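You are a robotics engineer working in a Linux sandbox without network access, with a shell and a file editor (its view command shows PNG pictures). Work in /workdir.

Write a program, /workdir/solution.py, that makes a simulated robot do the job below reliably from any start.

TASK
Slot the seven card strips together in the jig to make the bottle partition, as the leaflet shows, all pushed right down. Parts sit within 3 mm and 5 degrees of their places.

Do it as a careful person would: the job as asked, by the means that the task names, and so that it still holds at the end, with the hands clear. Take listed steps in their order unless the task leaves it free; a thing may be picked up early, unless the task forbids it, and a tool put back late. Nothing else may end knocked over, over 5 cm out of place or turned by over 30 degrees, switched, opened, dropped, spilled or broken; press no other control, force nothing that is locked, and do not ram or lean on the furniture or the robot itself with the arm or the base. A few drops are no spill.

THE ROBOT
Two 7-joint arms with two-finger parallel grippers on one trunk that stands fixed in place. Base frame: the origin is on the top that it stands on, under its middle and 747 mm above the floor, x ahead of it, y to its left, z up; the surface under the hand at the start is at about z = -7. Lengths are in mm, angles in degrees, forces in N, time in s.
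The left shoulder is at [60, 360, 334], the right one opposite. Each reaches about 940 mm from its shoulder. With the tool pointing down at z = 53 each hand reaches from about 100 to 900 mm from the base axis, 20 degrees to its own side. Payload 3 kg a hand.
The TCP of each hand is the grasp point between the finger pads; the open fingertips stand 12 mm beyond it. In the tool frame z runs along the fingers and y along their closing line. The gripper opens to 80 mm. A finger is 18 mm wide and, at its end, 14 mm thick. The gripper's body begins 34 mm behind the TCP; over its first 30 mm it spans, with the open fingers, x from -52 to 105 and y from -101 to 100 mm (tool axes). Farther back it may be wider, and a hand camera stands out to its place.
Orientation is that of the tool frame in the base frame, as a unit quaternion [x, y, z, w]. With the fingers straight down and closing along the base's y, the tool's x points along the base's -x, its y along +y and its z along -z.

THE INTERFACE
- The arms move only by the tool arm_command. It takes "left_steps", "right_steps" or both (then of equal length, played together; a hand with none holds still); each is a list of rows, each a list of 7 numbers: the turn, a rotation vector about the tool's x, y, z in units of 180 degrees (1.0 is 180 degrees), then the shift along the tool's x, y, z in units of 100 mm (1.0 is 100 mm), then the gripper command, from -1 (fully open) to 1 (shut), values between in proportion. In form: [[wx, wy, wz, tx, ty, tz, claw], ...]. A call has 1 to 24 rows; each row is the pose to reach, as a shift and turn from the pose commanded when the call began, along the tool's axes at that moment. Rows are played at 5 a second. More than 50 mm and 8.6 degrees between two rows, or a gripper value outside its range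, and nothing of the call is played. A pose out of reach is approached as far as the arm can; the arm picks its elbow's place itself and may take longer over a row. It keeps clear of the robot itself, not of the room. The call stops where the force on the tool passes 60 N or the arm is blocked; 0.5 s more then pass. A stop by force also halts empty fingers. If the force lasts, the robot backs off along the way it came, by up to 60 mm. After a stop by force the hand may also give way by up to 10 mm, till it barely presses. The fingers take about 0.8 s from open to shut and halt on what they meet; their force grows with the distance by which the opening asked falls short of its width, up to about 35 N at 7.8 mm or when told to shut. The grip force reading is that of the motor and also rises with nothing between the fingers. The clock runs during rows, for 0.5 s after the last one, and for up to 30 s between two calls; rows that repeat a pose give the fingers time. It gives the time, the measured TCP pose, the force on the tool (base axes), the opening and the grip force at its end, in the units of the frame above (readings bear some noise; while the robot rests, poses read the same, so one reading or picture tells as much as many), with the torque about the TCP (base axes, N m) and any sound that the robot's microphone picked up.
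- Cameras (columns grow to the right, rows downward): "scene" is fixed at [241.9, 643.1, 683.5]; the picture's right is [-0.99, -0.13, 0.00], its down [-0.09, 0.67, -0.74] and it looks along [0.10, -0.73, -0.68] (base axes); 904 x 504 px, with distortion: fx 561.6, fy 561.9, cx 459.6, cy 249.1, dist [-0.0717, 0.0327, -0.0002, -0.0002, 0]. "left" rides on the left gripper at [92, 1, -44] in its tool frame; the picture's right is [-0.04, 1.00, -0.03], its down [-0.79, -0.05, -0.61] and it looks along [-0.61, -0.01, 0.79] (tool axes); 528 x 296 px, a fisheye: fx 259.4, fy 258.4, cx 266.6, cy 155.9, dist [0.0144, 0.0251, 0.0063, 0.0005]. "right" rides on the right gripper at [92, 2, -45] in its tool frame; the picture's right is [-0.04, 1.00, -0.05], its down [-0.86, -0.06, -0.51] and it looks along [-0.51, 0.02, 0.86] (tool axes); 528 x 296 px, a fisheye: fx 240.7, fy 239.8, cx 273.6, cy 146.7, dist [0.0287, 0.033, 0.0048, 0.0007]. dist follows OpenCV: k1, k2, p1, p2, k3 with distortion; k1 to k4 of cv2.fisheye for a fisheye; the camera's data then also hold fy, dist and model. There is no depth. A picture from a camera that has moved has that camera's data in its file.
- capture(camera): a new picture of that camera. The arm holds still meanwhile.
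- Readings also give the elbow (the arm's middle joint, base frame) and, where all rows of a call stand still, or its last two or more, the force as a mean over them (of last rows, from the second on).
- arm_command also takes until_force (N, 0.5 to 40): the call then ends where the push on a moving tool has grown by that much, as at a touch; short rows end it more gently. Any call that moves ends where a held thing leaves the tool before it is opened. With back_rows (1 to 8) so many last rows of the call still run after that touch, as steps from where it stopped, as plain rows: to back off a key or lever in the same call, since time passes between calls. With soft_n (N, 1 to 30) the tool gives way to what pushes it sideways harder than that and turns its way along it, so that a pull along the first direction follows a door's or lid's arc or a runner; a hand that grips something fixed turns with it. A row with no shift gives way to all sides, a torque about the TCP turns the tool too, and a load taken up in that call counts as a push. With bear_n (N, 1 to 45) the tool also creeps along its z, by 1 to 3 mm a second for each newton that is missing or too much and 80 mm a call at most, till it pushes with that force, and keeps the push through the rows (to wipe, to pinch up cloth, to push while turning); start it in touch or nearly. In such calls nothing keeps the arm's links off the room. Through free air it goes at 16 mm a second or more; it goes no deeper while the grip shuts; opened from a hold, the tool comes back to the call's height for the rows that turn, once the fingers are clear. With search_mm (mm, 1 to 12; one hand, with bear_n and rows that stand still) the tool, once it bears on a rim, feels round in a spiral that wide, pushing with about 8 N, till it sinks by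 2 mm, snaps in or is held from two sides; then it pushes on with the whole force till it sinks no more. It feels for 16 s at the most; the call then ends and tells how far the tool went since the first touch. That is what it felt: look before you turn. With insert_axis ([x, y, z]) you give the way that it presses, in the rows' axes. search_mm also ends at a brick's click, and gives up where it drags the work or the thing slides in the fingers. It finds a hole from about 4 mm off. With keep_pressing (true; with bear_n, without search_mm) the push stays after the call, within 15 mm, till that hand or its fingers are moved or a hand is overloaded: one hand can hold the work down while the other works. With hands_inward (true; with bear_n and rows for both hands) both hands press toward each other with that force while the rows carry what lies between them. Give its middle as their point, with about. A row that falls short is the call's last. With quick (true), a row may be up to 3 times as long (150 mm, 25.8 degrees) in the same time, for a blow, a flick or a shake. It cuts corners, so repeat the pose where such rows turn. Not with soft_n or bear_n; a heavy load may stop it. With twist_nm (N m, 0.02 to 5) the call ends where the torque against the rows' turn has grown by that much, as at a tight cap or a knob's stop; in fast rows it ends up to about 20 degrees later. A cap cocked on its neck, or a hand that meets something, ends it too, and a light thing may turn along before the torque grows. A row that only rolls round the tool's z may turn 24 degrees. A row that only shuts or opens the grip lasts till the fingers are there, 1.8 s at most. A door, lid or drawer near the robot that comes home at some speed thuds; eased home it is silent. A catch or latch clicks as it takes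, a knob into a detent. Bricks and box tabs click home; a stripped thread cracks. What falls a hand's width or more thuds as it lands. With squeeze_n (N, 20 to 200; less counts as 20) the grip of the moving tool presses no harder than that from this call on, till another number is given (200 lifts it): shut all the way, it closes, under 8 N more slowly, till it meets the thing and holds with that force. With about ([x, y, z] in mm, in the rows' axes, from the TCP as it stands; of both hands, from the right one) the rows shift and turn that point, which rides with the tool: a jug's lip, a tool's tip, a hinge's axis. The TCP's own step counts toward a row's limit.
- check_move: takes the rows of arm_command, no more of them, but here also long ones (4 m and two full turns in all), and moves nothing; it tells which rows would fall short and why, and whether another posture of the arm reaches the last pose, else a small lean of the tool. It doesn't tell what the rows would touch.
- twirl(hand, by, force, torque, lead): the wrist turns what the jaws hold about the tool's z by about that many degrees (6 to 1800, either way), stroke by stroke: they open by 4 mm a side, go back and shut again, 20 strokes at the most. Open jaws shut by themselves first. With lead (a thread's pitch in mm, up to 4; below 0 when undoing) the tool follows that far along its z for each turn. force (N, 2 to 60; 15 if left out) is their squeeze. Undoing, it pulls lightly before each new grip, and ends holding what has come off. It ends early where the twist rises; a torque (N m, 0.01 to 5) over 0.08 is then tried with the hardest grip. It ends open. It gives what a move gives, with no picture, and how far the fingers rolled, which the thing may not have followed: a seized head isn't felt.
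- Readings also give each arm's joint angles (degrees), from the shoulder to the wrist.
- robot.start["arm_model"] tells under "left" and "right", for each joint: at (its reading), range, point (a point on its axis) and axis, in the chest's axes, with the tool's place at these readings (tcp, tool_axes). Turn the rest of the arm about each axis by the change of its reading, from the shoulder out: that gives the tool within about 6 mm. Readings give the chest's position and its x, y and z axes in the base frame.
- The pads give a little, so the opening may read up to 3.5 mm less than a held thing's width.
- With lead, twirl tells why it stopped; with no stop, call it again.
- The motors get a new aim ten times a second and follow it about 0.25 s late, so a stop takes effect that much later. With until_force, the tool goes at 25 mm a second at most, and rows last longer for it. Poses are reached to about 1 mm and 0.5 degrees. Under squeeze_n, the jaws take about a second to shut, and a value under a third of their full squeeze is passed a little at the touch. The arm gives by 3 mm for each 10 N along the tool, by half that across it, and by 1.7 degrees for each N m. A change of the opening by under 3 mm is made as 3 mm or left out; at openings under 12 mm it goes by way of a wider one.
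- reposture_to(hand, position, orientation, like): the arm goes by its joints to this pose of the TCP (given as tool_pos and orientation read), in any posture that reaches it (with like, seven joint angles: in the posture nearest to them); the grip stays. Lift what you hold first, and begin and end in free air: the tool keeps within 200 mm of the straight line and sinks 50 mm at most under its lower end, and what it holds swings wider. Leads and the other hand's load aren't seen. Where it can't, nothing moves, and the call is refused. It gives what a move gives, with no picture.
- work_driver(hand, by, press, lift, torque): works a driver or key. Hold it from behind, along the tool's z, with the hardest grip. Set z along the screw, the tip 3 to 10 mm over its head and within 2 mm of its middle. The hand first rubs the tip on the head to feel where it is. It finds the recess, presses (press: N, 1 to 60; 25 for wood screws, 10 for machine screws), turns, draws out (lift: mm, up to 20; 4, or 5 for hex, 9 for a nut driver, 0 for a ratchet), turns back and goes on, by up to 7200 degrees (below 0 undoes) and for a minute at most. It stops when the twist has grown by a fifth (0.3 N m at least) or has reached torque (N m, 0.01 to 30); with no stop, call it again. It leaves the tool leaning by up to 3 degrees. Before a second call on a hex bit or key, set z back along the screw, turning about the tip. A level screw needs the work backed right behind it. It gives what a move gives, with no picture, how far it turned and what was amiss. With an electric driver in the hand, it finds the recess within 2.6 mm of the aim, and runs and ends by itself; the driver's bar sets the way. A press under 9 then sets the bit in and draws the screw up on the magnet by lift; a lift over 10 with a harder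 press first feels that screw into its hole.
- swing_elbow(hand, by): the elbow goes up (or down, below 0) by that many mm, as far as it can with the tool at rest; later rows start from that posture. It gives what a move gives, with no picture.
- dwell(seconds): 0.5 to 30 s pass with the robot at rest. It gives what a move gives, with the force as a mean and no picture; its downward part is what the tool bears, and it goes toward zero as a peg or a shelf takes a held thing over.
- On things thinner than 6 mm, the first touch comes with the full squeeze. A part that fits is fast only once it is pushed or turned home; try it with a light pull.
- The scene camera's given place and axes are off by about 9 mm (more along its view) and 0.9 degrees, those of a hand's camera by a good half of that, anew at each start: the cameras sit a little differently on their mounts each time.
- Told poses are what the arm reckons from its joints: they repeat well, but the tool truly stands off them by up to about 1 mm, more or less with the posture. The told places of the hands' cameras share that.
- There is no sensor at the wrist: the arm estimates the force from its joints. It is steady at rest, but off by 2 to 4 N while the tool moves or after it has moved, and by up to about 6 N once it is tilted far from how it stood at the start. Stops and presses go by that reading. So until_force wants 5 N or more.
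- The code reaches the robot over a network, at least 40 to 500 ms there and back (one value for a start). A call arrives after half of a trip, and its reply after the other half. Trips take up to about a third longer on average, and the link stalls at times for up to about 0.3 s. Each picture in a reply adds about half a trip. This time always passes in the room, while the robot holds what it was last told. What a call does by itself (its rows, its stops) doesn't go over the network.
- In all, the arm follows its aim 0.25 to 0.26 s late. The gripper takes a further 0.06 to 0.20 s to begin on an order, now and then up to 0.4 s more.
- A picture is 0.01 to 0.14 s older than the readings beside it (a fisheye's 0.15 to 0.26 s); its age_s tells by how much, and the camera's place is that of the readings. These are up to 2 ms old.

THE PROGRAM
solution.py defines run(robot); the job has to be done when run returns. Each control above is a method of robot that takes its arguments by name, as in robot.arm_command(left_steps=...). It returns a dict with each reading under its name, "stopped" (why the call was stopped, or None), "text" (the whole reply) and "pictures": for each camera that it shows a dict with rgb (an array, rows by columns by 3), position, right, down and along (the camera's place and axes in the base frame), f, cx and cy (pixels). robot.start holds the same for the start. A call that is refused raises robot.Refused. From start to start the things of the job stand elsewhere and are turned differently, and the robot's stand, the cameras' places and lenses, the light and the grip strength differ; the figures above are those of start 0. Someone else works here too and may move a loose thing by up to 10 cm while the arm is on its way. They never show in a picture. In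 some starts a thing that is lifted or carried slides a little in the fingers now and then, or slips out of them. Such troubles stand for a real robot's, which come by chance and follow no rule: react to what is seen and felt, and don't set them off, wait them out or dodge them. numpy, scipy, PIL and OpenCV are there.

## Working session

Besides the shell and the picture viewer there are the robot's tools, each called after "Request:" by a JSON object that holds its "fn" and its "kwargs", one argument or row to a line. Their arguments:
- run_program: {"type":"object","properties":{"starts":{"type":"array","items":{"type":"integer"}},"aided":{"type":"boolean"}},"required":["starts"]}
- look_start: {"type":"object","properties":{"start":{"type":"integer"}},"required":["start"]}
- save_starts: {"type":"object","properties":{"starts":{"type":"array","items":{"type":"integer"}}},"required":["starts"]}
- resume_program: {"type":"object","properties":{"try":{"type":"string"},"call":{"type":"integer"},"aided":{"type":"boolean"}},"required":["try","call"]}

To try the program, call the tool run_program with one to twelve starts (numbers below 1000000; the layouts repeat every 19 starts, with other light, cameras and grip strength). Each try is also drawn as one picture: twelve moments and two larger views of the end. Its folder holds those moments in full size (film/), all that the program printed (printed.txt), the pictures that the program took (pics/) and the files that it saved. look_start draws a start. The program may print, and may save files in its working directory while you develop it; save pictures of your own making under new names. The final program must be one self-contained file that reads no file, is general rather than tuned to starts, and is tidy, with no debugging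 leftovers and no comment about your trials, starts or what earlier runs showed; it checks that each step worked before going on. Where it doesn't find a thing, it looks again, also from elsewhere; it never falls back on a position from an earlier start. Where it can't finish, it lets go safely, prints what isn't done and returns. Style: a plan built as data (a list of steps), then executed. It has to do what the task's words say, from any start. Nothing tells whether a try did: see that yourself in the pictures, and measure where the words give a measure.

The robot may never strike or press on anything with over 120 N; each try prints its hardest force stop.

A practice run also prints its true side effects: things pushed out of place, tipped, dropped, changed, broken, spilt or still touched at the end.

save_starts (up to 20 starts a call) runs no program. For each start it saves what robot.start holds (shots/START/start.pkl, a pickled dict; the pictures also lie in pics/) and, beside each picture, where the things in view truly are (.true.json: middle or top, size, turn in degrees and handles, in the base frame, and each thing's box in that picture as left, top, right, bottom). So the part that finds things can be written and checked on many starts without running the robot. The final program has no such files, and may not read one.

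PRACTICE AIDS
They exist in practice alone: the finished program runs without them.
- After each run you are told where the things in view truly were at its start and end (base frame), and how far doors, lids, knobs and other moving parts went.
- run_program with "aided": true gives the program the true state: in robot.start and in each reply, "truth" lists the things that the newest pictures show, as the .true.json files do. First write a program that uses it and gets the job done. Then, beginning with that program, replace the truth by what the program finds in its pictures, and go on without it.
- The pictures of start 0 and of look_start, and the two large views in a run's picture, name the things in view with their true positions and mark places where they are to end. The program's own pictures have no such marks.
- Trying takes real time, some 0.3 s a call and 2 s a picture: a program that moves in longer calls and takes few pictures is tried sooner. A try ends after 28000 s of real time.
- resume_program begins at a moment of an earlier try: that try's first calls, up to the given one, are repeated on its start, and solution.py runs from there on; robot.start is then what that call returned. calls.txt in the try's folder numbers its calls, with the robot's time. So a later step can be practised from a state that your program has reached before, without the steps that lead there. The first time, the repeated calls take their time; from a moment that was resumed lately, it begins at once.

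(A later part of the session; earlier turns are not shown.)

```bash
cd /workdir && cat src/40_jig.py src/50_strips.py src/55_fallen.py src/60_hand.py
```

```text
# ---------------------------------------------------------------- finding the jig

def wooden_plates(picture, count=2, cell=4.0):
    """Frames for the jig: the best wood-coloured rectangles of its size on the table under the camera."""
    view, steps, near = View(picture, told_camera(picture)), around(420.0, cell), around(170.0, cell)
    ground = view.camera.at * [1.0, 1.0, 0.0] + grid(steps, steps, 5.0).reshape(len(steps), -1, 3)
    pixels = view.project(ground)
    shown = view.shows(pixels)
    colours = look_up(picture["rgb"], pixels) + 4.0
    tints = colours / colours.sum(-1, keepdims=True)
    red, green, blue = np.moveaxis(tints / np.median(tints[shown], 0), -1, 0)
    hue = (green - blue) / np.maximum(red - blue, 1e-3)
    wood = np.clip((red - blue) / (red + blue) / 0.1 - 0.8, 0.0, 1.0) * (hue > 0.15) * (hue < 1.0) * shown
    window, forms, worth = grid(near, near).reshape(len(near), -1, 2), grid(around(88.0, 2.0), (0.92, 0.97, 1.02)), []
    for yaw, scale in forms:
        outside = (np.abs(window @ turn("z", yaw)[:2, :2]) - scale * PLATE).max(-1)
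        plate, rim = outside < 0.0, (outside >= 0.0) & (outside < 25.0)
        worth.append(cv2.filter2D(wood, -1, plate / plate.sum() - rim / rim.sum(), borderType=cv2.BORDER_CONSTANT))
    form, worth = np.argmax(worth, 0), np.max(worth, 0)
    for _ in range(count):
        best = np.unravel_index(worth.argmax(), worth.shape)
        DBG['wood'] = worth[best]  #dev
        worth[norm(ground - ground[best]) < PLATE[0]] = -1.0
        yield Frame.level(ground[best], *forms[form[best]])


class Eye:
    """A hand's camera. From views of the jig it learns both its own mount and where the jig is for its arm."""
    SPREAD = np.array([15, 15, 15, 0.05, 0.05, 4, 5, 5, 5, 0.5, 0.5, 0.5, 0.06])      # jig, mount, size
    ARM_DOUBT = np.diag([0.35, 0.35, 0.35, 0.05, 0.05, 0.05]) ** 2

    def __init__(self, jig):
        self.first_guess = self.jig = jig
        self.values, self.covariance = np.zeros(len(self.SPREAD)), np.diag(self.SPREAD ** 2)
        self.sightings = []

    def frames(self, values, told):
        """The jig in the base frame, and the camera in the jig's frame."""
        jig = self.first_guess.nudged(values[:6])
        jig = replace(jig, scale=jig.scale + values[12])
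        return jig, jig.inverse @ told.nudged(values[6:12])

    def view(self, picture, tool, gap):
        camera = self.frames(self.values, told_camera(picture))[1]
        return View(picture, camera, finger_shape(gap).placed(self.jig.inverse @ tool))

    def learn(self, view, others=NOTHING):
        """Take in one more view of the jig. False if the view doesn't show it."""
        slack = np.clip(3.0 * self.doubt(view), 3.0, 24.0)
        changes = grid(around(slack, 1.5), around(slack, 1.5), around(slack, 3.0), 0, 0, around(slack / 9, 1.0))
        worth = rate(view, *view.sample(JIG, ORIGIN, others, 12.0), ORIGIN, changes)
        guess = ORIGIN.nudged(changes[worth.argmax()])
        fit = fit_shape([view], JIG, guess, (5, 5, 8, 1, 1, 1), (4, 3, 3, 2, 1.5), others)
        DBG['support'] = fit.support  #dev
        if fit.support < 0.6:
            return False
        sharpness = np.linalg.cholesky(np.linalg.inv(fit.doubt + self.ARM_DOUBT)).T
        self.sightings.append((told_camera(view.picture), fit.frame.inverse @ view.camera, sharpness))
        for tolerance in (100.0, 10.0, 4.0):
            self.values, self.covariance = settle(self.misses, 1.0, self.values, self.SPREAD, tolerance, 2)
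        self.jig = self.frames(self.values, view.camera)[0]
        return True

    def doubt(self, view):
        """How far the jig may lie from where the view is expected to show it."""
        cameras = (self.frames(self.values + step, told_camera(view.picture))[1]
                   for step in np.linalg.cholesky(self.covariance).T)
        return norm([norm(gap_between(view.camera, camera)[:3]) for camera in cameras])

    def misses(self, values):
        return np.concatenate([sharpness @ gap_between(seen, self.frames(values, told)[1])
                               for told, seen, sharpness in self.sightings])


def gap_between(camera, other):
    """How far the jig seems shifted and turned if the camera is taken for the other."""
    return ORIGIN.change_to(camera @ replace(other, scale=camera.scale).inverse)


def find_rack(views, shape, middle, others):
    """The frame of a rack that stands near a point of the jig's frame."""
    guess = Frame.level([*middle, 0.0])
    changes = grid(around(24.0, 1.5), around(24.0, 1.5), 0, 0, 0, 0)
    worth = sum(rate(view, *view.sample(shape, guess, others), guess, changes) for view in views)
    return fit_shape(views, shape, guess.nudged(changes[worth.argmax()]), (2, 2, 0.1, 0.05, 0.05, 0.5), (2, 1.5), others).frame


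# ---------------------------------------------------------------- finding the strips

@dataclass(frozen=True, eq=False)
class Strip:
    """A strip and where it is in the jig's frame."""
    kind: str
    frame: Frame


def shapes_of(strips):
    return sum((STRIPS[strip.kind].placed(strip.frame) for strip in strips), NOTHING)


def outline_dots(kind):
    """Points on a strip's outline: close together on the ends and slots, which tell most."""
    edges = strip_shape(kind, 0.0).edges
    edges = edges[:len(edges) // 3]
    along, _, up = np.abs(edges[:, 1] - edges[:, 0]).T
    return dots(edges, (along / 14.0 + up / np.where(up > 40.0, 4.0, 12.0) + 0.3).astype(int))


def fit_strip(views, strip, others, spread=(3, 2, 0.5, 4, 0.5, 1)):
    """Fit a strip to the views. It is tried to both sides too, as one face's edge may pass for the other's."""
    obstacles = JIG + shapes_of(others)
    fits = [fit_shape(views, STRIPS[strip.kind], strip.frame.nudged([0, aside, 0, 0, 0, 0]), spread,
                      (3, 2, 2, 1.5), obstacles) for aside in (0.0, -1.2, 1.2)]
    return max(fits, key=lambda fit: fit.support)


def find_standing(views, middle, reach, known):
    """The strips that stand on edge, crosswise to the jig, about a point of a rack."""
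    base = Frame.level([*middle, RACK_Z + HEIGHT / 2])
    changes = grid(around(reach[0], 1.0), around(reach[1], 1.0), 0, 0, 0, 0)
    worths = []
    for kind in LENGTH:
        points, ways = outline_dots(kind)
        upper = points[:, 2] > -12.0
        clearness = np.mean([rate(view, points[upper], ways[upper], base, changes) for view in views], 0)
        worths.append((clearness - 0.15) * upper.sum())
    worths, found = np.array(worths), []
    while worths.max() > 4.5:
        kind, best = np.unravel_index(worths.argmax(), worths.shape)
        found.append(Strip(list(LENGTH)[kind], base.nudged(changes[best])))
        worths[:, np.abs(changes[:, 1] - changes[best, 1]) < 20.0] = 0.0
    fits = [fit_strip(views, strip, [*known, *(other for other in found if other is not strip)]) for strip in found]
    return [Strip(strip.kind, fit.frame) for strip, fit in zip(found, fits) if fit.support > 0.45]


def fit_seated(views, place, others):
    """Fit a strip that stands at its place in the jig, or somewhat above it."""
    shape, obstacles = STRIPS[place.kind], JIG + shapes_of(others)
    changes = grid(0, around(1.0, 0.5), np.arange(-1.0, 30.0, 0.5), 0, around(8.0, 1.0), 0)
    worth = sum(rate(view, *view.sample(shape, place.frame, obstacles), place.frame, changes) for view in views)
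    guess = place.frame.nudged(changes[worth.argmax()])
    return fit_shape(views, shape, guess, (1, 1, 1, 1.5, 1, 0.5), (2, 2, 1.5), obstacles)


# ---------------------------------------------------------------- finding a strip that lies anyhow

def straightened(view, middle, known):
    """The view as a plain camera would take it when aimed at the middle, without the edges of known things."""
    ahead = (middle - view.camera.at) / norm(middle - view.camera.at)
    axes = Rotation.align_vectors(ahead, view.camera.axes[:, 2])[0].as_matrix() @ view.camera.axes
    focus, half = view.picture["f"], 200
    rays = grid(around(half, 1), around(half, 1), focus)[:, [1, 0, 2]].reshape(2 * half + 1, -1, 3)
    pixels = view.project(view.camera.at + rays @ axes.T)
    plain = View(dict(rgb=look_up(np.float32(view.picture["rgb"]), pixels), f=focus, fy=focus, cx=half, cy=half,
                      model="plain", dist=np.zeros(5)), replace(view.camera, axes=axes), view.fingers)
    blank = np.uint8(~view.shows(pixels))
    u, v = plain.project(plain.sample(known, ORIGIN, spacing=1.0)[0]).round().astype(int).T
    blank[v, u] = 1
    blank |= view.fingers.hides(view.camera.at, view.camera.at + rays.reshape(-1, 3) @ axes.T).reshape(blank.shape)
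    plain.grain[cv2.dilate(blank, np.ones((3, 3))) > 0] = 0.0
    return plain


def long_lines(view, count=8, half=45):
    """The clearest long straight edges of a plain view, each as the rays to its two ends."""
    angles, steps = np.radians(np.arange(0.0, 180.0, 1.5)), around(half, 1)
    window = grid(steps, steps)[:, ::-1].reshape(len(steps), -1, 2)
    worth, normals = np.zeros(view.grain.shape[:2]), np.zeros_like(view.grain)
    for angle in angles:
        normal = np.array([np.cos(angle), np.sin(angle)])
        stroke = np.clip(1.0 - np.abs(window @ normal), 0.0, 1.0) * (norm(window) < half)
        now = cv2.filter2D(view.grain @ np.float32([np.cos(2 * angle), np.sin(2 * angle)]), -1, stroke / stroke.sum(),
                           borderType=cv2.BORDER_CONSTANT)
        normals[now > worth] = normal
        worth = np.maximum(worth, now)
    pixels = np.dstack(np.indices(worth.shape)[::-1]) - view.picture["cx"]
    for _ in range(count):
        best = np.unravel_index(worth.argmax(), worth.shape)
        at, (u, v) = pixels[best], normals[best]
        worth[np.abs((pixels - at) @ [u, v]) < 3.0 + 0.05 * norm(pixels - at)] = 0.0
        yield np.array([[*(at + end * np.array([-v, u])), view.picture["f"]] for end in (-half, half)]) @ view.camera.axes.T


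def lines_in_space(views):
    """Long edges on which the views agree, each as its two ends; the clearest first."""
    heights = grid(*[np.arange(TABLE_Z, 100.0, 1.5)] * 2)
    shares, lines = np.linspace(0.0, 1.0, 14)[:, None], []
    for view in views:
        eye = view.camera.at
        for rays in long_lines(view):
            first, second = np.float32(eye + ((heights - eye[2]) / rays[:, 2]).T[..., None] * rays[:, None])
            ways = (second - first)[:, None]
            worth = sum(other.clearness(first[:, None] + np.float32(shares) * ways, ways / 100.0) for other in views).mean(1)
            best = worth.argmax()
            if leaflet_depth((first[best] + second[best]) / 2) < 0.0:
                lines.append((worth[best], first[best], second[best]))
    distinct = []
    for _, *ends in sorted(lines, key=lambda line: -line[0]):
        if all(norm(np.cross(np.array(ends) - first, second - first)).max() > 4.0 * norm(second - first)
               for first, second in distinct):
            distinct.append(ends)
    return distinct


def frames_on_line(views, kind, first, second, count=3):
    """The best frames for a strip that has one of its long edges on the line."""
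    points, ways = outline_dots(kind)
    base = Frame((first + second) / 2, Rotation.align_vectors(second - first, [1.0, 0.0, 0.0])[0].as_matrix())
    changes = grid(around(LENGTH[kind] / 2 - 15.0, 1.5), 0, 0, around(180.0, 3.0), 0, 0)
    for edge in (UP * HEIGHT / 2, -UP * HEIGHT / 2):
        worth = sum(rate(view, points - edge, ways, base, changes) for view in views)
        for _ in range(count):
            best = changes[worth.argmax()]
            worth[np.abs(wrap(changes[:, 3] - best[3])) < 15.0] = -np.inf
            yield base.nudged(best) @ Frame.level(-edge)


def best_nearby(views, strip):
    """The strip, shifted and turned a little in its plane to suit the views."""
    changes = grid(around(18.0, 1.5), 0, around(18.0, 1.5), 0, around(15.0, 1.5), 0)
    worth = sum(rate(view, *outline_dots(strip.kind), strip.frame, changes) for view in views)
    return Strip(strip.kind, strip.frame.nudged(changes[worth.argmax()]))


def evidence(views, strip, known):
    """How much the views speak for the strip, less what speaks against it: no room for it, or nothing to rest on."""
    points, ways = outline_dots(strip.kind)
    worths, weights = [], []
    for view in views:
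        eye = strip.frame.inverse.point(view.camera.at)
        there = strip.frame.point(points + [0.0, np.copysign(CARD / 2, eye[1]), 0.0])
        seen = view.shows(view.project(there)) & ~(known + view.fingers).hides(view.camera.at, there, 1.0)
        worths.append(np.sum(view.clearness(there, ways @ strip.frame.axes.T)[seen] - 0.15))
        weights.append(np.clip(abs(eye[1]) / norm(eye), 0.1, 0.35))
    there = strip.frame.point(points)
    gaps = np.minimum(known.distance(there), there[:, 2] - TABLE_Z)
    no_room = (gaps < -1.5) | (leaflet_depth(there) > 15.0)
    return np.average(worths, weights=weights) - 0.5 * no_room.sum() - 0.5 * max(gaps.min() - 5.0, 0.0)


def find_fallen(views, kinds, middle, known, expected=()):
    """A strip in any position near the middle, or None."""
    plain = [straightened(view, middle, known) for view in views]
    guesses = [Strip(kind, frame) for line in lines_in_space(plain)[:6] for kind in kinds
               for frame in frames_on_line(plain, kind, *line)]
    guesses.sort(key=lambda strip: -evidence(plain, strip, known))
    guesses = guesses[:5] + [best_nearby(plain, strip) for strip in expected]
    fitted = [Strip(strip.kind, fit_shape(views, STRIPS[strip.kind], strip.frame, (3, 3, 3, 5, 3, 3), (3, 2, 2, 1.5),
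                                          known).frame) for strip in guesses]
    best = max(fitted, key=lambda strip: evidence(plain, strip, known), default=None)
    DBG.update(plain=plain, worth=best and evidence(plain, best, known), best=best, guesses=[evidence(plain, strip, known) for strip in fitted])  #dev
    return best if best and evidence(plain, best, known) > 8.0 else None


# ---------------------------------------------------------------- an arm with its camera, at the jig

# Corners of the hand and the wrist, in the tool's frame.
HAND_HULL = np.vstack([grid((-10, 10), (-55, 55), 12), grid((-32, 32), (-101, 101), -36), grid(-52, (-30, 30), -34),
                       grid(115, (-22, 22), (-32, -70)), grid((-50, 50), (-50, 50), (-110, -210))])
HAND_UNDERSIDE = np.vstack([grid(around(33, 6.5), around(102, 6.8), -34), grid((-52, -45, -38), around(30, 6), -34),
                            grid(np.arange(38, 116, 7), around(22, 7), -32)])
ARM_ROOM, TRUNK_ROOM = 105.0, 50.0      # to keep from the axes of the arms' bases and of the trunk
TRAVEL_Z, CARRY_Z = 105.0, 135.0        # the empty hand clears all strips, and so does a strip in the hand
JAWS = 14.0                             # an opening that fits between neighbouring strips

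# Views that show a camera the jig: heading, slant of the line of sight, distance, and step to the side.
JIG_VIEWS = [(0, 8, 260, 0), (-45, 30, 215, 0), (-90, 0, 220, 0), (-135, 20, 215, 0), (-90, 38, 200, 0),
             (0, 12, 210, 130), (0, 38, 200, 0), (0, 12, 210, -130), (45, 15, 215, 0)]
SWAY = np.array([(1, 1), (0, 0), (-1, -1), (0, 0), (-1, 1), (0, 0), (1, -1), (0, 0)])


class Hand(Arm):
    """An arm that looks and moves in the jig's frame."""

    def __init__(self, robot, side):
        super().__init__(robot, side)
        self.camera = self.pose.frame.inverse @ told_camera(robot.start["pictures"][side])
        self.slant = np.degrees(np.arctan2(-self.camera.axes[0, 2], self.camera.axes[2, 2]))
        self.eye = self.partner = None

    @property
    def jig(self):
        return self.eye.jig

    @property
    def tool(self):
        """The tool's frame in the jig's."""
        return self.jig.inverse @ self.pose.frame

    def evasions(self, pose):
        """The shifts that would keep the hand off the leaflet, the arms' bases and the trunk."""
        hull = pose.frame.point(HAND_HULL)
        low = ((hull - self.jig.at) @ self.jig.axes)[hull[:, 2] < CRUISE_Z - 35.0]
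        yield -np.max(leaflet_depth(low), initial=0.0) * self.jig.axes[:, 0]
        for axis, room in ((self.shoulder, ARM_ROOM), (self.partner.shoulder, ARM_ROOM), (ORIGIN.at, TRUNK_ROOM)):
            away = min((hull - axis) * [1.0, 1.0, 0.0], key=norm)
            yield away * max(room / norm(away) - 1.0, 0.0)

    def overhang(self, pose):
        return sum(map(norm, self.evasions(pose)))

    def cleared(self, pose):
        return pose.shifted(sum(self.evasions(pose))) if self.eye else pose

    def fits(self, pose, gap, obstacles):
        """Whether the arm reaches the pose, and the hand has room there with this opening."""
        x, share, z = grid((-9, -3, 3, 9), np.linspace(0, 1, 4), np.linspace(FINGERTIP, -30, 7)).T
        finger = np.column_stack([x, gap / 2 + share * np.interp(z, (-20, 0), (27, 14)), z])
        points = (self.jig.inverse @ pose.frame).point(np.vstack([finger, finger * [1, -1, 1], HAND_UNDERSIDE]))
        return self.strain(pose) < 0.9 and self.overhang(pose) < 5.0 and obstacles.distance(points).min() > 2.6

    def visit(self, goal):
        """Go to a pose over the work, with the other arm out of the way."""
        self.partner.park()
        floor = self.jig.at[2] + TRAVEL_Z
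        if self.aim.at[2] < floor - 5.0:
            self.go(self.aim.at_height(floor), 20.0)
        if self.aim.at[2] > CRUISE_Z - 10.0:
            self.go(self.within(goal.at_height(CRUISE_Z)), 40.0)
        self.go(goal.at_height(max(goal.at[2], floor)))
        self.lift_elbow()

    def effort(self, pose):
        """How hard it is to get to the pose and to work there."""
        across = max(-self.sign * pose.at[1] - 150.0, 0.0)
        return (10.0 * self.strain(pose) + self.overhang(pose) + across / 40.0 + norm(pose.at - self.aim.at) / 200.0
                + abs(self.roll(pose) - self.roll(self.aim)) / 180.0)

    def sway(self, goal, reach):
        """Sink or rise to the goal while swaying across and along the jig."""
        rise = self.aim.at[2] - goal.at[2]
        self.play([goal.shifted(self.jig.axes[:, :2] @ (reach * side)).raised(rise * (1.0 - row / len(SWAY)))
                   for row, side in enumerate(SWAY, 1)])

    def press(self, flush, force):
        """Bear down toward the pose with shut fingers, swaying if need be. Returns the height that is left."""
        self.opening = 0.0
        if norm((self.aim.at - flush.at)[:2]) > 2.2 * PITCH or self.aim.at[2] > flush.at[2] + 90.0:
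            self.visit(flush.raised(50.0))
        self.go(flush.at_height(self.aim.at[2]))
        self.feel(flush.raised(-2.0), 7.0, 2.0)
        first = height = self.pose.at[2] - flush.at[2]
        stalls = 0
        while stalls < 4:
            sink = GIVE * np.clip(force - self.force[2], 0.0, force)
            self.sway(flush.at_height(self.aim.at[2] - sink), np.array([0.0, min(1.5 * stalls, 2.5)]))
            before, height = height, min(height, self.pose.at[2] - flush.at[2])
            stalls += before - height < 1.0
            if height < 1.5:
                break
        self.go(flush.raised(2.0 * first + 12.0), 10.0)
        return height

    def touch(self, near, force):
        """Lower the fingers onto what lies about at the pose, and bear on it. Returns the pose of the touch."""
        self.visit(near)
        if not self.feel(near.raised(10.0), 8.0):
            self.feel(near.raised(-15.0), 6.0, 1.5)
        self.play([self.aim] * 3, bear_n=force)
        self.aim = near.at_height(self.pose.at[2] - GIVE * self.force[2])
        return near.at_height(self.pose.at[2])

    def set_down(self, goal):
        """Stand the held strip down by feel, and let go of it."""
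        if norm((self.aim.at - goal.at)[:2]) > 15.0 or abs(wrap(self.aim.heading - goal.heading)) > 10.0:
            self.go(self.aim.at_height(self.jig.at[2] + CARRY_Z), 15.0)
            self.visit(goal.at_height(self.aim.at[2]))
        if not self.feel(goal.raised(20.0), 8.0):
            self.feel(goal.raised(-15.0), 8.0, 2.0)
        self.set_jaws(JAWS)

    def let_go(self):
        """Put down whatever the hand still holds, right where it is."""
        if self.holds:
            self.set_down(self.aim.at_height(self.jig.at[2] + TABLE_Z + 3.0 * FINGERTIP))

    def picture(self):
        self.play([self.aim])
        return self.robot.capture(camera=self.side)["pictures"][self.side]

    def view(self):
        return self.eye.view(self.picture(), self.pose.frame, self.gap)

    def gaze(self, target, heading, slant, distance, aside=0.0):
        """The pose that shows the camera a point of the jig's frame."""
        pose = Pose(self.jig.point(target), self.jig.yaw + heading, self.slant - slant)
        offset = turn("ZY", [pose.heading, -slant]) @ [0.0, aside, distance]
        return self.cleared(self.within(pose.shifted(offset - pose.axes @ self.camera.at)))

    def look(self, *sight):
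        """A view from there, or None if the arm can't get there."""
        pose = self.gaze(*sight)
        if self.strain(pose) < 0.8 and self.overhang(pose) < 5.0:
            with suppress(OutOfReach):
                self.visit(pose)
                return self.view()
        return None

    def looks(self, target, sights):
        """Views of a point of the jig's frame. The sights are those of the left hand; the right one mirrors them."""
        views = [self.look(target, self.sign * heading, slant, distance, self.sign * aside)
                 for heading, slant, distance, aside in sights]
        return [view for view in views if view]

    def survey(self, x, y):
        """Look down on a spot of the bench from high up. Returns the jig's frame if the picture shows it."""
        self.partner.park()
        self.cruise(self.within(Pose(np.array([x, y, CRUISE_Z]), 0.0, self.slant - 10.0)))
        picture = self.picture()
        for eye in map(Eye, wooden_plates(picture)):
            if eye.learn(eye.view(picture, self.pose.frame, self.gap)):
                return eye.jig
        return None

    def study_jig(self, rough):
        """Look at the jig from all round, to learn the camera's mount and the jig's place. False if it isn't there."""
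        self.eye = Eye(rough)
        for heading, *sight in JIG_VIEWS:
            view = self.look(ORIGIN.at, self.sign * heading, *sight)
            if view and not self.eye.learn(view) and not self.eye.sightings:
                break
        return len(self.eye.sightings) >= 5
```

```bash
cd /workdir && cat src/70_load.py src/75_rescue.py
```

```text
# ---------------------------------------------------------------- a strip in the hand

GRIP_DEPTH = 11.0       # of the TCP under the strip's top edge
LIFT = 90.0             # a carried strip clears all others
ALONG = {"long": (0.0, PITCH, -PITCH), "short": (PITCH / 2, -PITCH / 2)}      # grips that stay clear of the slots

# Heights over its place: where a strip first meets something, and from where on it stands by itself.
ENTRY = {"long": 25.0, "short": 57.0}
CAUGHT = {"long": 13.0, "short": 46.0}
# The way down, in stages: till what height, at how many mm a row, and with what sway across and along the jig.
WAY_DOWN = {"long": [(12.0, 0.4, (2.0, 2.0)), (0.0, 1.5, (0.0, 0.0))],
            "short": [(41.0, 0.75, (0.0, 1.8)), (29.0, 1.2, (0.0, 0.0)), (17.0, 0.4, (0.0, 2.0)),
                      (0.0, 0.75, (0.0, 1.0))]}
# What to try while a strip gets no further: by how much the aim may run ahead of it, and the sway.
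COAXING = {"long": [(5.0, (0, 0)), (2.0, (3, 3)), (4.0, (3, 3)), (1.0, (4, 4)), (5.0, (3, 3))],
           "short": [(11.0, (0, 0)), (12.0, (0, 3)), (5.0, (0, 4)), (13.0, (2, 3)), (3.0, (3, 4)), (15.0, (0, 3.5))]}


def half_turned(frame, turned):
    return frame.nudged([0, 0, 0, 0, 0, 180.0 * turned])


def is_caught(strip, place):
    """Whether the strip stands in the slots of the place, so that it only wants pushing down."""
    own = place.frame.inverse @ strip.frame
    along, aside, height = own.point(-UP * HEIGHT / 2) + UP * HEIGHT / 2
    return (strip.kind == place.kind and own.axes[2, 2] > 0.97 and abs(own.axes[0, 0]) > 0.995
            and abs(along) < 4.0 and abs(aside) < 5.0 and height < CAUGHT[place.kind])


@dataclass(frozen=True, eq=False)
class Grip:
    """A way to hold a strip: by which hand, where along it, and with what pitch of the tool."""
    hand: Hand
    kind: str
    along: float
    pitch: float

    @property
    def tool(self):
        """The tool in the strip's frame."""
        return Frame(np.array([self.along, 0.0, HEIGHT / 2 - GRIP_DEPTH]),
                     turn("y", self.pitch) @ FINGERS_DOWN, 1.0 / self.hand.jig.scale)

    def pose(self, frame):
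        """The tool's pose that has the strip at this frame."""
        tool = self.hand.jig @ frame @ self.tool
        return Pose.of(tool.at, tool.axes)

    def cost(self, *frames):
        poses = [self.pose(frame) for frame in frames]
        strain = max(self.hand.strain(pose.raised(by)) for pose in poses for by in (0.0, LIFT))
        return (10.0 * strain + 100.0 * (strain > 1.0) + abs(self.pitch) / 10.0 + abs(self.along - 5.0) / 10.0
                + sum(self.hand.overhang(pose) + abs(self.hand.span(pose) - 470.0) / 300.0 for pose in poses))


class Load:
    """A strip between the fingers, from the grasp to the release."""

    def __init__(self, grip, frame):
        self.hand = hand = grip.hand
        self.kind, self.source, self.way_up = grip.kind, grip.pose(frame), hand.jig.axes @ frame.axes[:, 2]
        hand.opening = JAWS
        hand.visit(self.drawn(65.0))
        hand.go(self.drawn(28.0))
        if hand.feel(self.source, 10.0) and norm(hand.pose.at - self.source.at) > 3.0:
            raise Trouble(f"the fingers met something on their way round a {self.kind} strip")
        hand.set_jaws(0.0)
        self.grip = replace(grip, along=frame.inverse.point(hand.tool.at)[0])
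        self.first_gap = hand.gap
        if not 0.5 * CARD < hand.gap < 1.5 * CARD:
            hand.set_jaws(JAWS)
            raise Trouble(f"the fingers did not get hold of a {self.kind} strip")

    def drawn(self, by):
        """The tool's pose with the strip drawn so far out of its rack."""
        return self.source.shifted(by * self.way_up)

    def check_hold(self):
        """The pads sink deeper into a strip that has slid partly out from between them."""
        if not self.hand.holds:
            raise Trouble(f"a {self.kind} strip slipped out of the fingers")
        if self.hand.gap < self.first_gap - 0.25:
            raise Trouble(f"a {self.kind} strip slid in the fingers")

    def carry_to(self, home):
        hand = self.hand
        hand.go(self.drawn(20.0), 5.0)
        self.check_hold()
        hand.go(self.drawn(20.0).raised(LIFT - 20.0), 15.0)
        self.check_hold()
        hand.visit(home.raised(LIFT))
        self.check_hold()
        met = hand.feel(home.raised(ENTRY[self.kind] + 4.0), 8.0)
        self.check_hold()
        if met:
            raise Trouble(f"a {self.kind} strip met something over the jig")

    def work_down(self, home):
        """Ease the strip down to its place, swaying it past the slots' mouths, and let go of it."""
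        hand, coaxing, stalls = self.hand, COAXING[self.kind], 0
        height = hand.pose.at[2] - home.at[2]
        while hand.holds and stalls < len(coaxing) and height > (3.0 if stalls else 0.0):
            pace, sway = next(how for till, *how in WAY_DOWN[self.kind] if height >= till * hand.jig.scale)
            lead, more_sway = coaxing[stalls]
            level = max(hand.aim.at[2] - home.at[2] - len(SWAY) * pace, height - lead)
            hand.sway(home.raised(level), np.maximum(sway, more_sway))
            before, height = height, min(height, hand.pose.at[2] - home.at[2])
            stalls = stalls + 1 if before - height < 1.0 else 0
            note('down %.1f' % height, stalls)  #dev
        say(f'{self.kind[0]}{hand.side[0].upper()}{height:.1f}')  #dev
        if height > CAUGHT[self.kind] * hand.jig.scale:
            self.check_hold()
            raise Trouble(f"a {self.kind} strip did not go into its slots")
        hand.play([home.raised(height + 0.5)] * 2)
        hand.set_jaws(JAWS)
        hand.go(home.raised(max(height, 0.0) + 60.0), 15.0)


# ---------------------------------------------------------------- picking up a strip that has fallen

# The trunk's foot and bracket and the arms' base plates, in the base frame; the rest of the bench, in the jig's.
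ROBOT_FEET = (box((-52, 52), (-52, 52), (-30, 75)) + box((0, 78), (-30, 30), (-30, 115))
              + box((-90, 152), (255, 465), (-30, 10)) + box((-90, 152), (-465, -255), (-30, 10)))
OTHERS_ROOM = sum((box(xs, ys, (-30, 15)) for xs, ys in (
    ((-500, 500), (300, 900)), ((-500, 500), (-900, -310)), ((105, 500), (-900, 900)))), NOTHING)
TEETH = {"long": (0.0, 38.0, -38.0, 73.0, -73.0), "short": (19.0, -19.0, 54.0, -54.0)}
BESIDE_JIG = -PLATE[0] - HEIGHT / 2 - 3.0      # the middle of a strip that lies along the jig's near side

# Tipping a flat strip up about its foot at the jig's side. One finger lifts the free edge, the other takes over with
# its tip well under it, and the first swings across, so that the strip rises between the two.
# A stage is a push (N) with keys: the rows that lead there, the strip's angle, the slack to its edge, the tool's
# pitch, yaw and bank, and the point of the fingers that bears: how far aside, and how far up from their tips.
TIPPING_GAP = 30.0
TIPPING_START = (0.5, 14.0, 16, 0, 0, -28.5, 0.0)
TIPPING = [(0, [(6, 0.5, 1.0, 16, 0, 0, -28.5, 0.0), (1, 0.5, 2.0, 16, 4, 0, -28.5, 0.0),
                (1, -1, 1.5, 16, 4, 0, -28.5, 0.0)]),
           (7, [(1, -1, 0.0, 16, 4, 0, -28.5, 0.0), (4, -1, 0.0, 16, 4, 0, -28.5, 0.0)]),
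           (7, [(9, 16, 0.0, 16, 4, -13.5, -28.5, 0.0)]),
           (7, [(3, 16, 0.0, 16, 0, -13.5, -28.5, 0.0), (1, 16, 0.0, 16, 0, -13.5, 28.5, 13.6),
                (3, 16, 0.0, 15, -4, -13.5, 28.5, 13.6)]),
           (7, [(7, 23, 0.0, 10, -4, -24, 28.5, 13.6)]),
           (7, [(3, 23, 0.0, 10, 0, -24, 28.5, 13.6), (1, 23, 0.0, 10, 0, -24, 15.0, 7.6),
                (3, 23, 0.0, 10, 6, -24, 15.0, 7.6)]),
           (6, [(16, 34, 0.0, 16, 55, -24, 15.0, 7.6)]),
           (0, [(1, 34, 0.5, 16, 55, -24, 15.0, 7.6), (18, 55, 0.5, -10, 90, 0, 15.0, 7.6)]),
           (0, [(10, 72, 0.0, 0, 90, 0, 15.0, 20.0)])]


@dataclass(frozen=True, eq=False)
class Tipping:
    """A way to tip a strip up: by which hand, where along the jig's side, and which way round the hand swings."""
    hand: Hand
    y: float
    sense: float

    def inward(self, angle):
        return self.hand.jig.axes @ turn("y", angle)[:, 0]

    def pose(self, angle, slack, pitch, yaw, bank, aside, up):
        jig, aside = self.hand.jig, self.sense * aside
        axes = jig.axes @ turn("YZX", [pitch, self.sense * yaw, self.sense * bank]) @ FINGERS_DOWN
        foot = jig.point([-PLATE[0], self.y, TABLE_Z]) + 1.04 * aside * jig.axes[:, 1]
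        edge = foot - (HEIGHT * jig.scale + slack) * self.inward(angle)
        return Pose.of(edge - axes @ [-9.0, aside, FINGERTIP - up], axes)

    @cached_property
    def keys(self):
        return [self.pose(*TIPPING_START)] + [self.pose(*keys[-1][1:]) for _, keys in TIPPING]

    def fits(self, obstacles):
        return all(self.hand.fits(pose, TIPPING_GAP, obstacles) for pose in self.keys[::-1])

    def cost(self):
        return sum(self.hand.strain(pose) + abs(self.hand.span(pose) - 470.0) / 300.0 for pose in self.keys)

    def perform(self):
        hand, last = self.hand, TIPPING_START
        hand.opening = TIPPING_GAP
        rise = hand.touch(self.keys[0], 5.0).at[2] - self.pose(0.0, *last[1:]).at[2]
        hand.play([self.keys[0].raised(rise)] * 2)
        for push, keys in TIPPING:
            inward = hand.aim.axes.T @ self.inward((last[0] + keys[-1][1]) / 2)
            poses = []
            for rows, *key in keys:
                poses += [self.pose(*values).raised(rise) for values in np.linspace(last, key, rows + 1)[1:]]
                last = key
            if hand.play(poses, **(dict(bear_n=push, insert_axis=inward.tolist()) if push else {})):
                raise Trouble("the hand was stopped while tipping a strip up")
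            if norm(hand.pose.at - poses[-1].at) > 6.0:
                raise Trouble("the fingers lost the edge of the strip that they were tipping up")
        hand.set_jaws(0.0)


def lying_frame(frame):
    """The level frame of a lying strip, with x from its bottom edge to its top edge."""
    return Frame.level(frame.at, np.degrees(np.arctan2(frame.axes[1, 2], frame.axes[0, 2])))


def sliding_route(kind, start, goal_ys, obstacles, cell=8.0, step=10.0):
    """Level frames that lead a flat strip round the obstacles, till its bottom edge lies along the jig's side."""
    ranges = np.arange(0.0, 360.0, step), BESIDE_JIG + around(200.0, cell), around(320.0, cell)
    gaps = np.min([obstacles.distance(grid(*ranges[1:], TABLE_Z + height)) for height in (4.0, 50.0)], axis=0)
    nearness = np.exp(-np.maximum(gaps, -15.0) / 7.0).reshape(len(ranges[1]), -1)
    window = around(96.0, cell)
    covered = ((np.abs(grid(window, window) @ turn("z", yaw)[:2, :2]) < [HEIGHT / 2 + 2, LENGTH[kind] / 2 + 8]).all(1)
               for yaw in ranges[0])
    toll = np.array([30.0 * cv2.dilate(nearness, np.uint8(area).reshape(len(window), -1)) for area in covered])
    toll[:, 0], toll[:, :, 0] = np.inf, np.inf

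    def node(*values):
        return tuple(np.abs(marks - value).argmin() for marks, value in zip(ranges, values))
    goals = {node(180.0, BESIDE_JIG, y): y for y in goal_ys}
    moves, to_go = grid(*[(-1, 0, 1)] * 3).astype(int), np.full(toll.shape, np.inf)
    to_go[tuple(zip(*goals))] = 0.0
    for _ in range(90):
        to_go = np.minimum(to_go, toll + grey_erosion(to_go, structure=-norm(moves).reshape(3, 3, 3), mode="wrap"))
    here, route = node(start.yaw % 360.0, *start.at[:2]), [np.array([start.yaw, *start.at[:2]])]
    while here not in goals and len(route) < 90:
        nodes = (here + moves) % toll.shape
        best = np.argmin(to_go[tuple(nodes.T)] + 0.99 * norm(moves))
        here = tuple(nodes[best])
        route.append(route[-1] + moves[best] * [step, cell, cell])
    rest = np.array([wrap(180.0 - route[-1][0]), BESIDE_JIG - route[-1][1], goals.get(here, 0.0) - route[-1][2]])
    route = np.repeat([route[0], *route, route[-1] + rest, route[-1] + rest], 2, axis=0)
    return [Frame.level([x, y, start.at[2]], yaw) for yaw, x, y in gaussian_filter1d(route, 1.2, 0, mode="nearest")]


class Rescue:
    """One step toward getting a fallen strip back into a rack."""

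    def __init__(self, job, strip):
        self.job, self.hands, self.kind, self.frame = job, job.hands, strip.kind, strip.frame
        self.obstacles = job.obstacles

    def act(self):
        """Returns the frame that the strip should have now, or None if it stands in a rack."""
        if self.frame.point(STRIPS[self.kind].edges)[..., 2].max() > TABLE_Z + 7.0:
            grasp = next(self.grasps(), None)
            return self.lift(*grasp) if grasp else self.drag()
        lying = lying_frame(self.frame)
        if abs(lying.at[0] - BESIDE_JIG) < 4.0 and abs(wrap(lying.yaw - 180.0)) < 4.0:
            for tipping in self.tippings(lying.at[1]):
                return self.tip_up(tipping)
        return self.slide(lying)

    def grasps(self):
        """Ways to take the strip by its upper edge from above: the grip, the tool's pose and the jaws' opening."""
        options = []
        for hand, along, pitch, turned, depth in itertools.product(
                self.hands, TEETH[self.kind], (0.0, 15.0), (False, True), (22.0, 12.0)):
            frame = half_turned(self.frame.nudged([0, 0, 0, 180.0 * (self.frame.axes[2, 2] < 0.0), 0, 0]), turned)
            lean = Rotation.from_matrix(frame.axes).as_euler("ZYX", degrees=True)[2]
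            upright = frame.nudged([0, 0, 0, -lean, 0, 0], (0.0, 0.0, (HEIGHT - depth) / 2))
            tips = depth * (1.0 + np.cos(np.radians(lean))) / 2
            grip = Grip(hand, self.kind, along, pitch)
            held = upright.nudged([0, 0, GRIP_DEPTH + FINGERTIP - tips, 0, 0, 0])
            if abs(lean) < 58.0 and abs(frame.axes[2, 0]) < 0.5:
                opening = JAWS + depth * abs(np.sin(np.radians(lean)))
                options.append((grip.cost(held) - depth / 2 + self.job.whim(), grip, grip.pose(held), opening))
        for _, grip, pose, opening in sorted(options, key=lambda option: option[0]):
            if all(grip.hand.fits(pose, gap, self.obstacles) for gap in (opening, 0.0)):
                yield grip, pose, opening

    def lift(self, grip, pose, opening):
        say('lift')  #dev
        hand = grip.hand
        hand.opening = opening
        hand.visit(pose.raised(40.0))
        if hand.feel(pose, 8.0) and hand.pose.at[2] > pose.at[2] + 4.0:
            raise Trouble(f"the fingers did not get round the fallen {self.kind} strip")
        hand.set_jaws(0.0)
        hand.play(hand.path(hand.aim.raised(25.0), 2.5))
        if self.frame.axes[2, 2] > 0.0:
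            return self.job.shelve(grip)
        return self.lay_flat(grip)

    def lay_flat(self, grip):
        """Stand a strip that hangs upside down before the jig, and ease it over with its bottom edge toward it."""
        say('lay')  #dev
        hand = grip.hand
        stand = self.job.set_down(grip, [Frame.level([BESIDE_JIG - 40.0, y, TABLE_Z + HEIGHT / 2], 90.0)
                                         for y in around(120.0, 20.0)])
        hand.set_jaws(24.0)
        hand.go(hand.aim.shifted(32.0 * hand.jig.axes[:, 0]).raised(-6.0), 2.0)
        return stand.nudged([0, 0, 0, 90, 0, 0], -UP * HEIGHT / 2)

    def tippings(self, y):
        """Ways to tip up the strip if it lies there along the jig's side, the easiest first."""
        options = [Tipping(hand, y + slot, sense) for hand, slot, sense in itertools.product(
            self.hands, {"long": (-19.0, 19.0), "short": around(24.0, 8.0)}[self.kind], (1.0, -1.0))]
        options.sort(key=lambda tipping: tipping.cost() + self.job.whim())
        return (tipping for tipping in options if abs(tipping.y) < 80.0 and tipping.fits(self.obstacles))

    def tip_up(self, tipping):
        say('tip')  #dev
        tipping.perform()
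        along = (tipping.y - self.frame.at[1]) * tipping.sense
        return self.job.shelve(Grip(tipping.hand, self.kind, along, 0.0))

    def slide(self, lying):
        """Slide the flat strip over the table toward a place where it can be tipped up."""
        say('slide')  #dev
        goal_ys = [y for y in around(76.0, 19.0) if next(self.tippings(y), None)]
        if not goal_ys:
            raise Trouble(f"there is no room to tip up the fallen {self.kind} strip")
        route = sliding_route(self.kind, lying, goal_ys, self.obstacles)
        return self.draw([frame @ lying.inverse for frame in route], bear_n=9.0)

    def drag(self):
        """Draw the strip off what it lies on, toward the free table."""
        say('drag')  #dev
        corners = self.frame.point(STRIPS[self.kind].edges[:, 0])
        shifts = [Frame.level([-by, 0.0, 0.0]) for by in np.arange(0.0, max(corners[:, 0].max() + 95.0, 30.0), 5.0)]
        feet = ROBOT_FEET.placed(self.hands[0].jig.inverse)
        free = itertools.takewhile(lambda shift: feet.distance(shift.point(corners)).min() > 0.0, shifts)
        return self.draw(list(free), until_force=15.0)

    def draw(self, moves, **manner):
        """Bear on the strip with the fingertips and take it through as many of the moves as the hand can follow."""
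        options = []
        for hand, gap, pose, penalty in self.presses():
            tool, poses = hand.jig.inverse @ pose.frame, []
            for number, move in enumerate(moves):
                there = hand.jig @ move @ tool
                pose = Pose.of(there.at, there.axes)
                if gap == 0.0 and abs(move.yaw) > 20.0:
                    break
                if number % 3 == 0 and not hand.fits(pose.raised(3.0), gap, self.obstacles):
                    poses = poses[:-2]
                    break
                poses.append(pose)
            options.append((penalty + self.job.whim() - len(poses), hand, gap, poses))
        _, hand, hand.opening, poses = min(options, key=lambda option: option[0] + 1000.0 * (len(option[3]) < 4))
        if len(poses) < 4:
            raise Trouble(f"the fingers cannot get at the fallen {self.kind} strip")
        say(f'{len(poses)}/{len(moves)}')  #dev
        hand.touch(poses[0], 6.0)
        sink = hand.aim.at[2] - poses[0].at[2]
        hand.play([pose.raised(sink) for pose in poses], **manner)
        hand.go(hand.aim.raised(20.0), 10.0)
        return moves[len(poses) - 1] @ self.frame

    def presses(self):
        """Ways to set the fingertips on the strip: the hand, the jaws' opening, the tool's pose and a penalty."""
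        face = self.frame.point(grid(around(LENGTH[self.kind] / 2, 2.0), (-CARD / 2, CARD / 2), around(HEIGHT / 2, 2.0)))
        holds = [(80.0, side + skew, abs(skew) / 10.0) for side in (90.0, -90.0) for skew in (0.0, 20.0, -20.0)]
        holds += [(0.0, heading, 5.0) for heading in (0.0, 90.0, 180.0, -90.0)]
        for hand, along, (gap, heading, penalty) in itertools.product(self.hands, (0.0, -19.0, 19.0), holds):
            over = Frame.level(self.frame.point([along, 0.0, 0.0]), self.frame.yaw + heading)
            x, y, z = over.inverse.point(face).T
            under = (np.abs(x) < 10.0) & (np.abs(np.abs(y) - gap / 2 - 7.0) < 8.0)
            if under.any():
                at = hand.jig.point(over.at + z[under].max() * UP) + FINGERTIP * UP
                pose = Pose(at, hand.jig.yaw + over.yaw)
                yield hand, gap, pose, penalty + abs(along) / 10.0 + hand.strain(pose)
```

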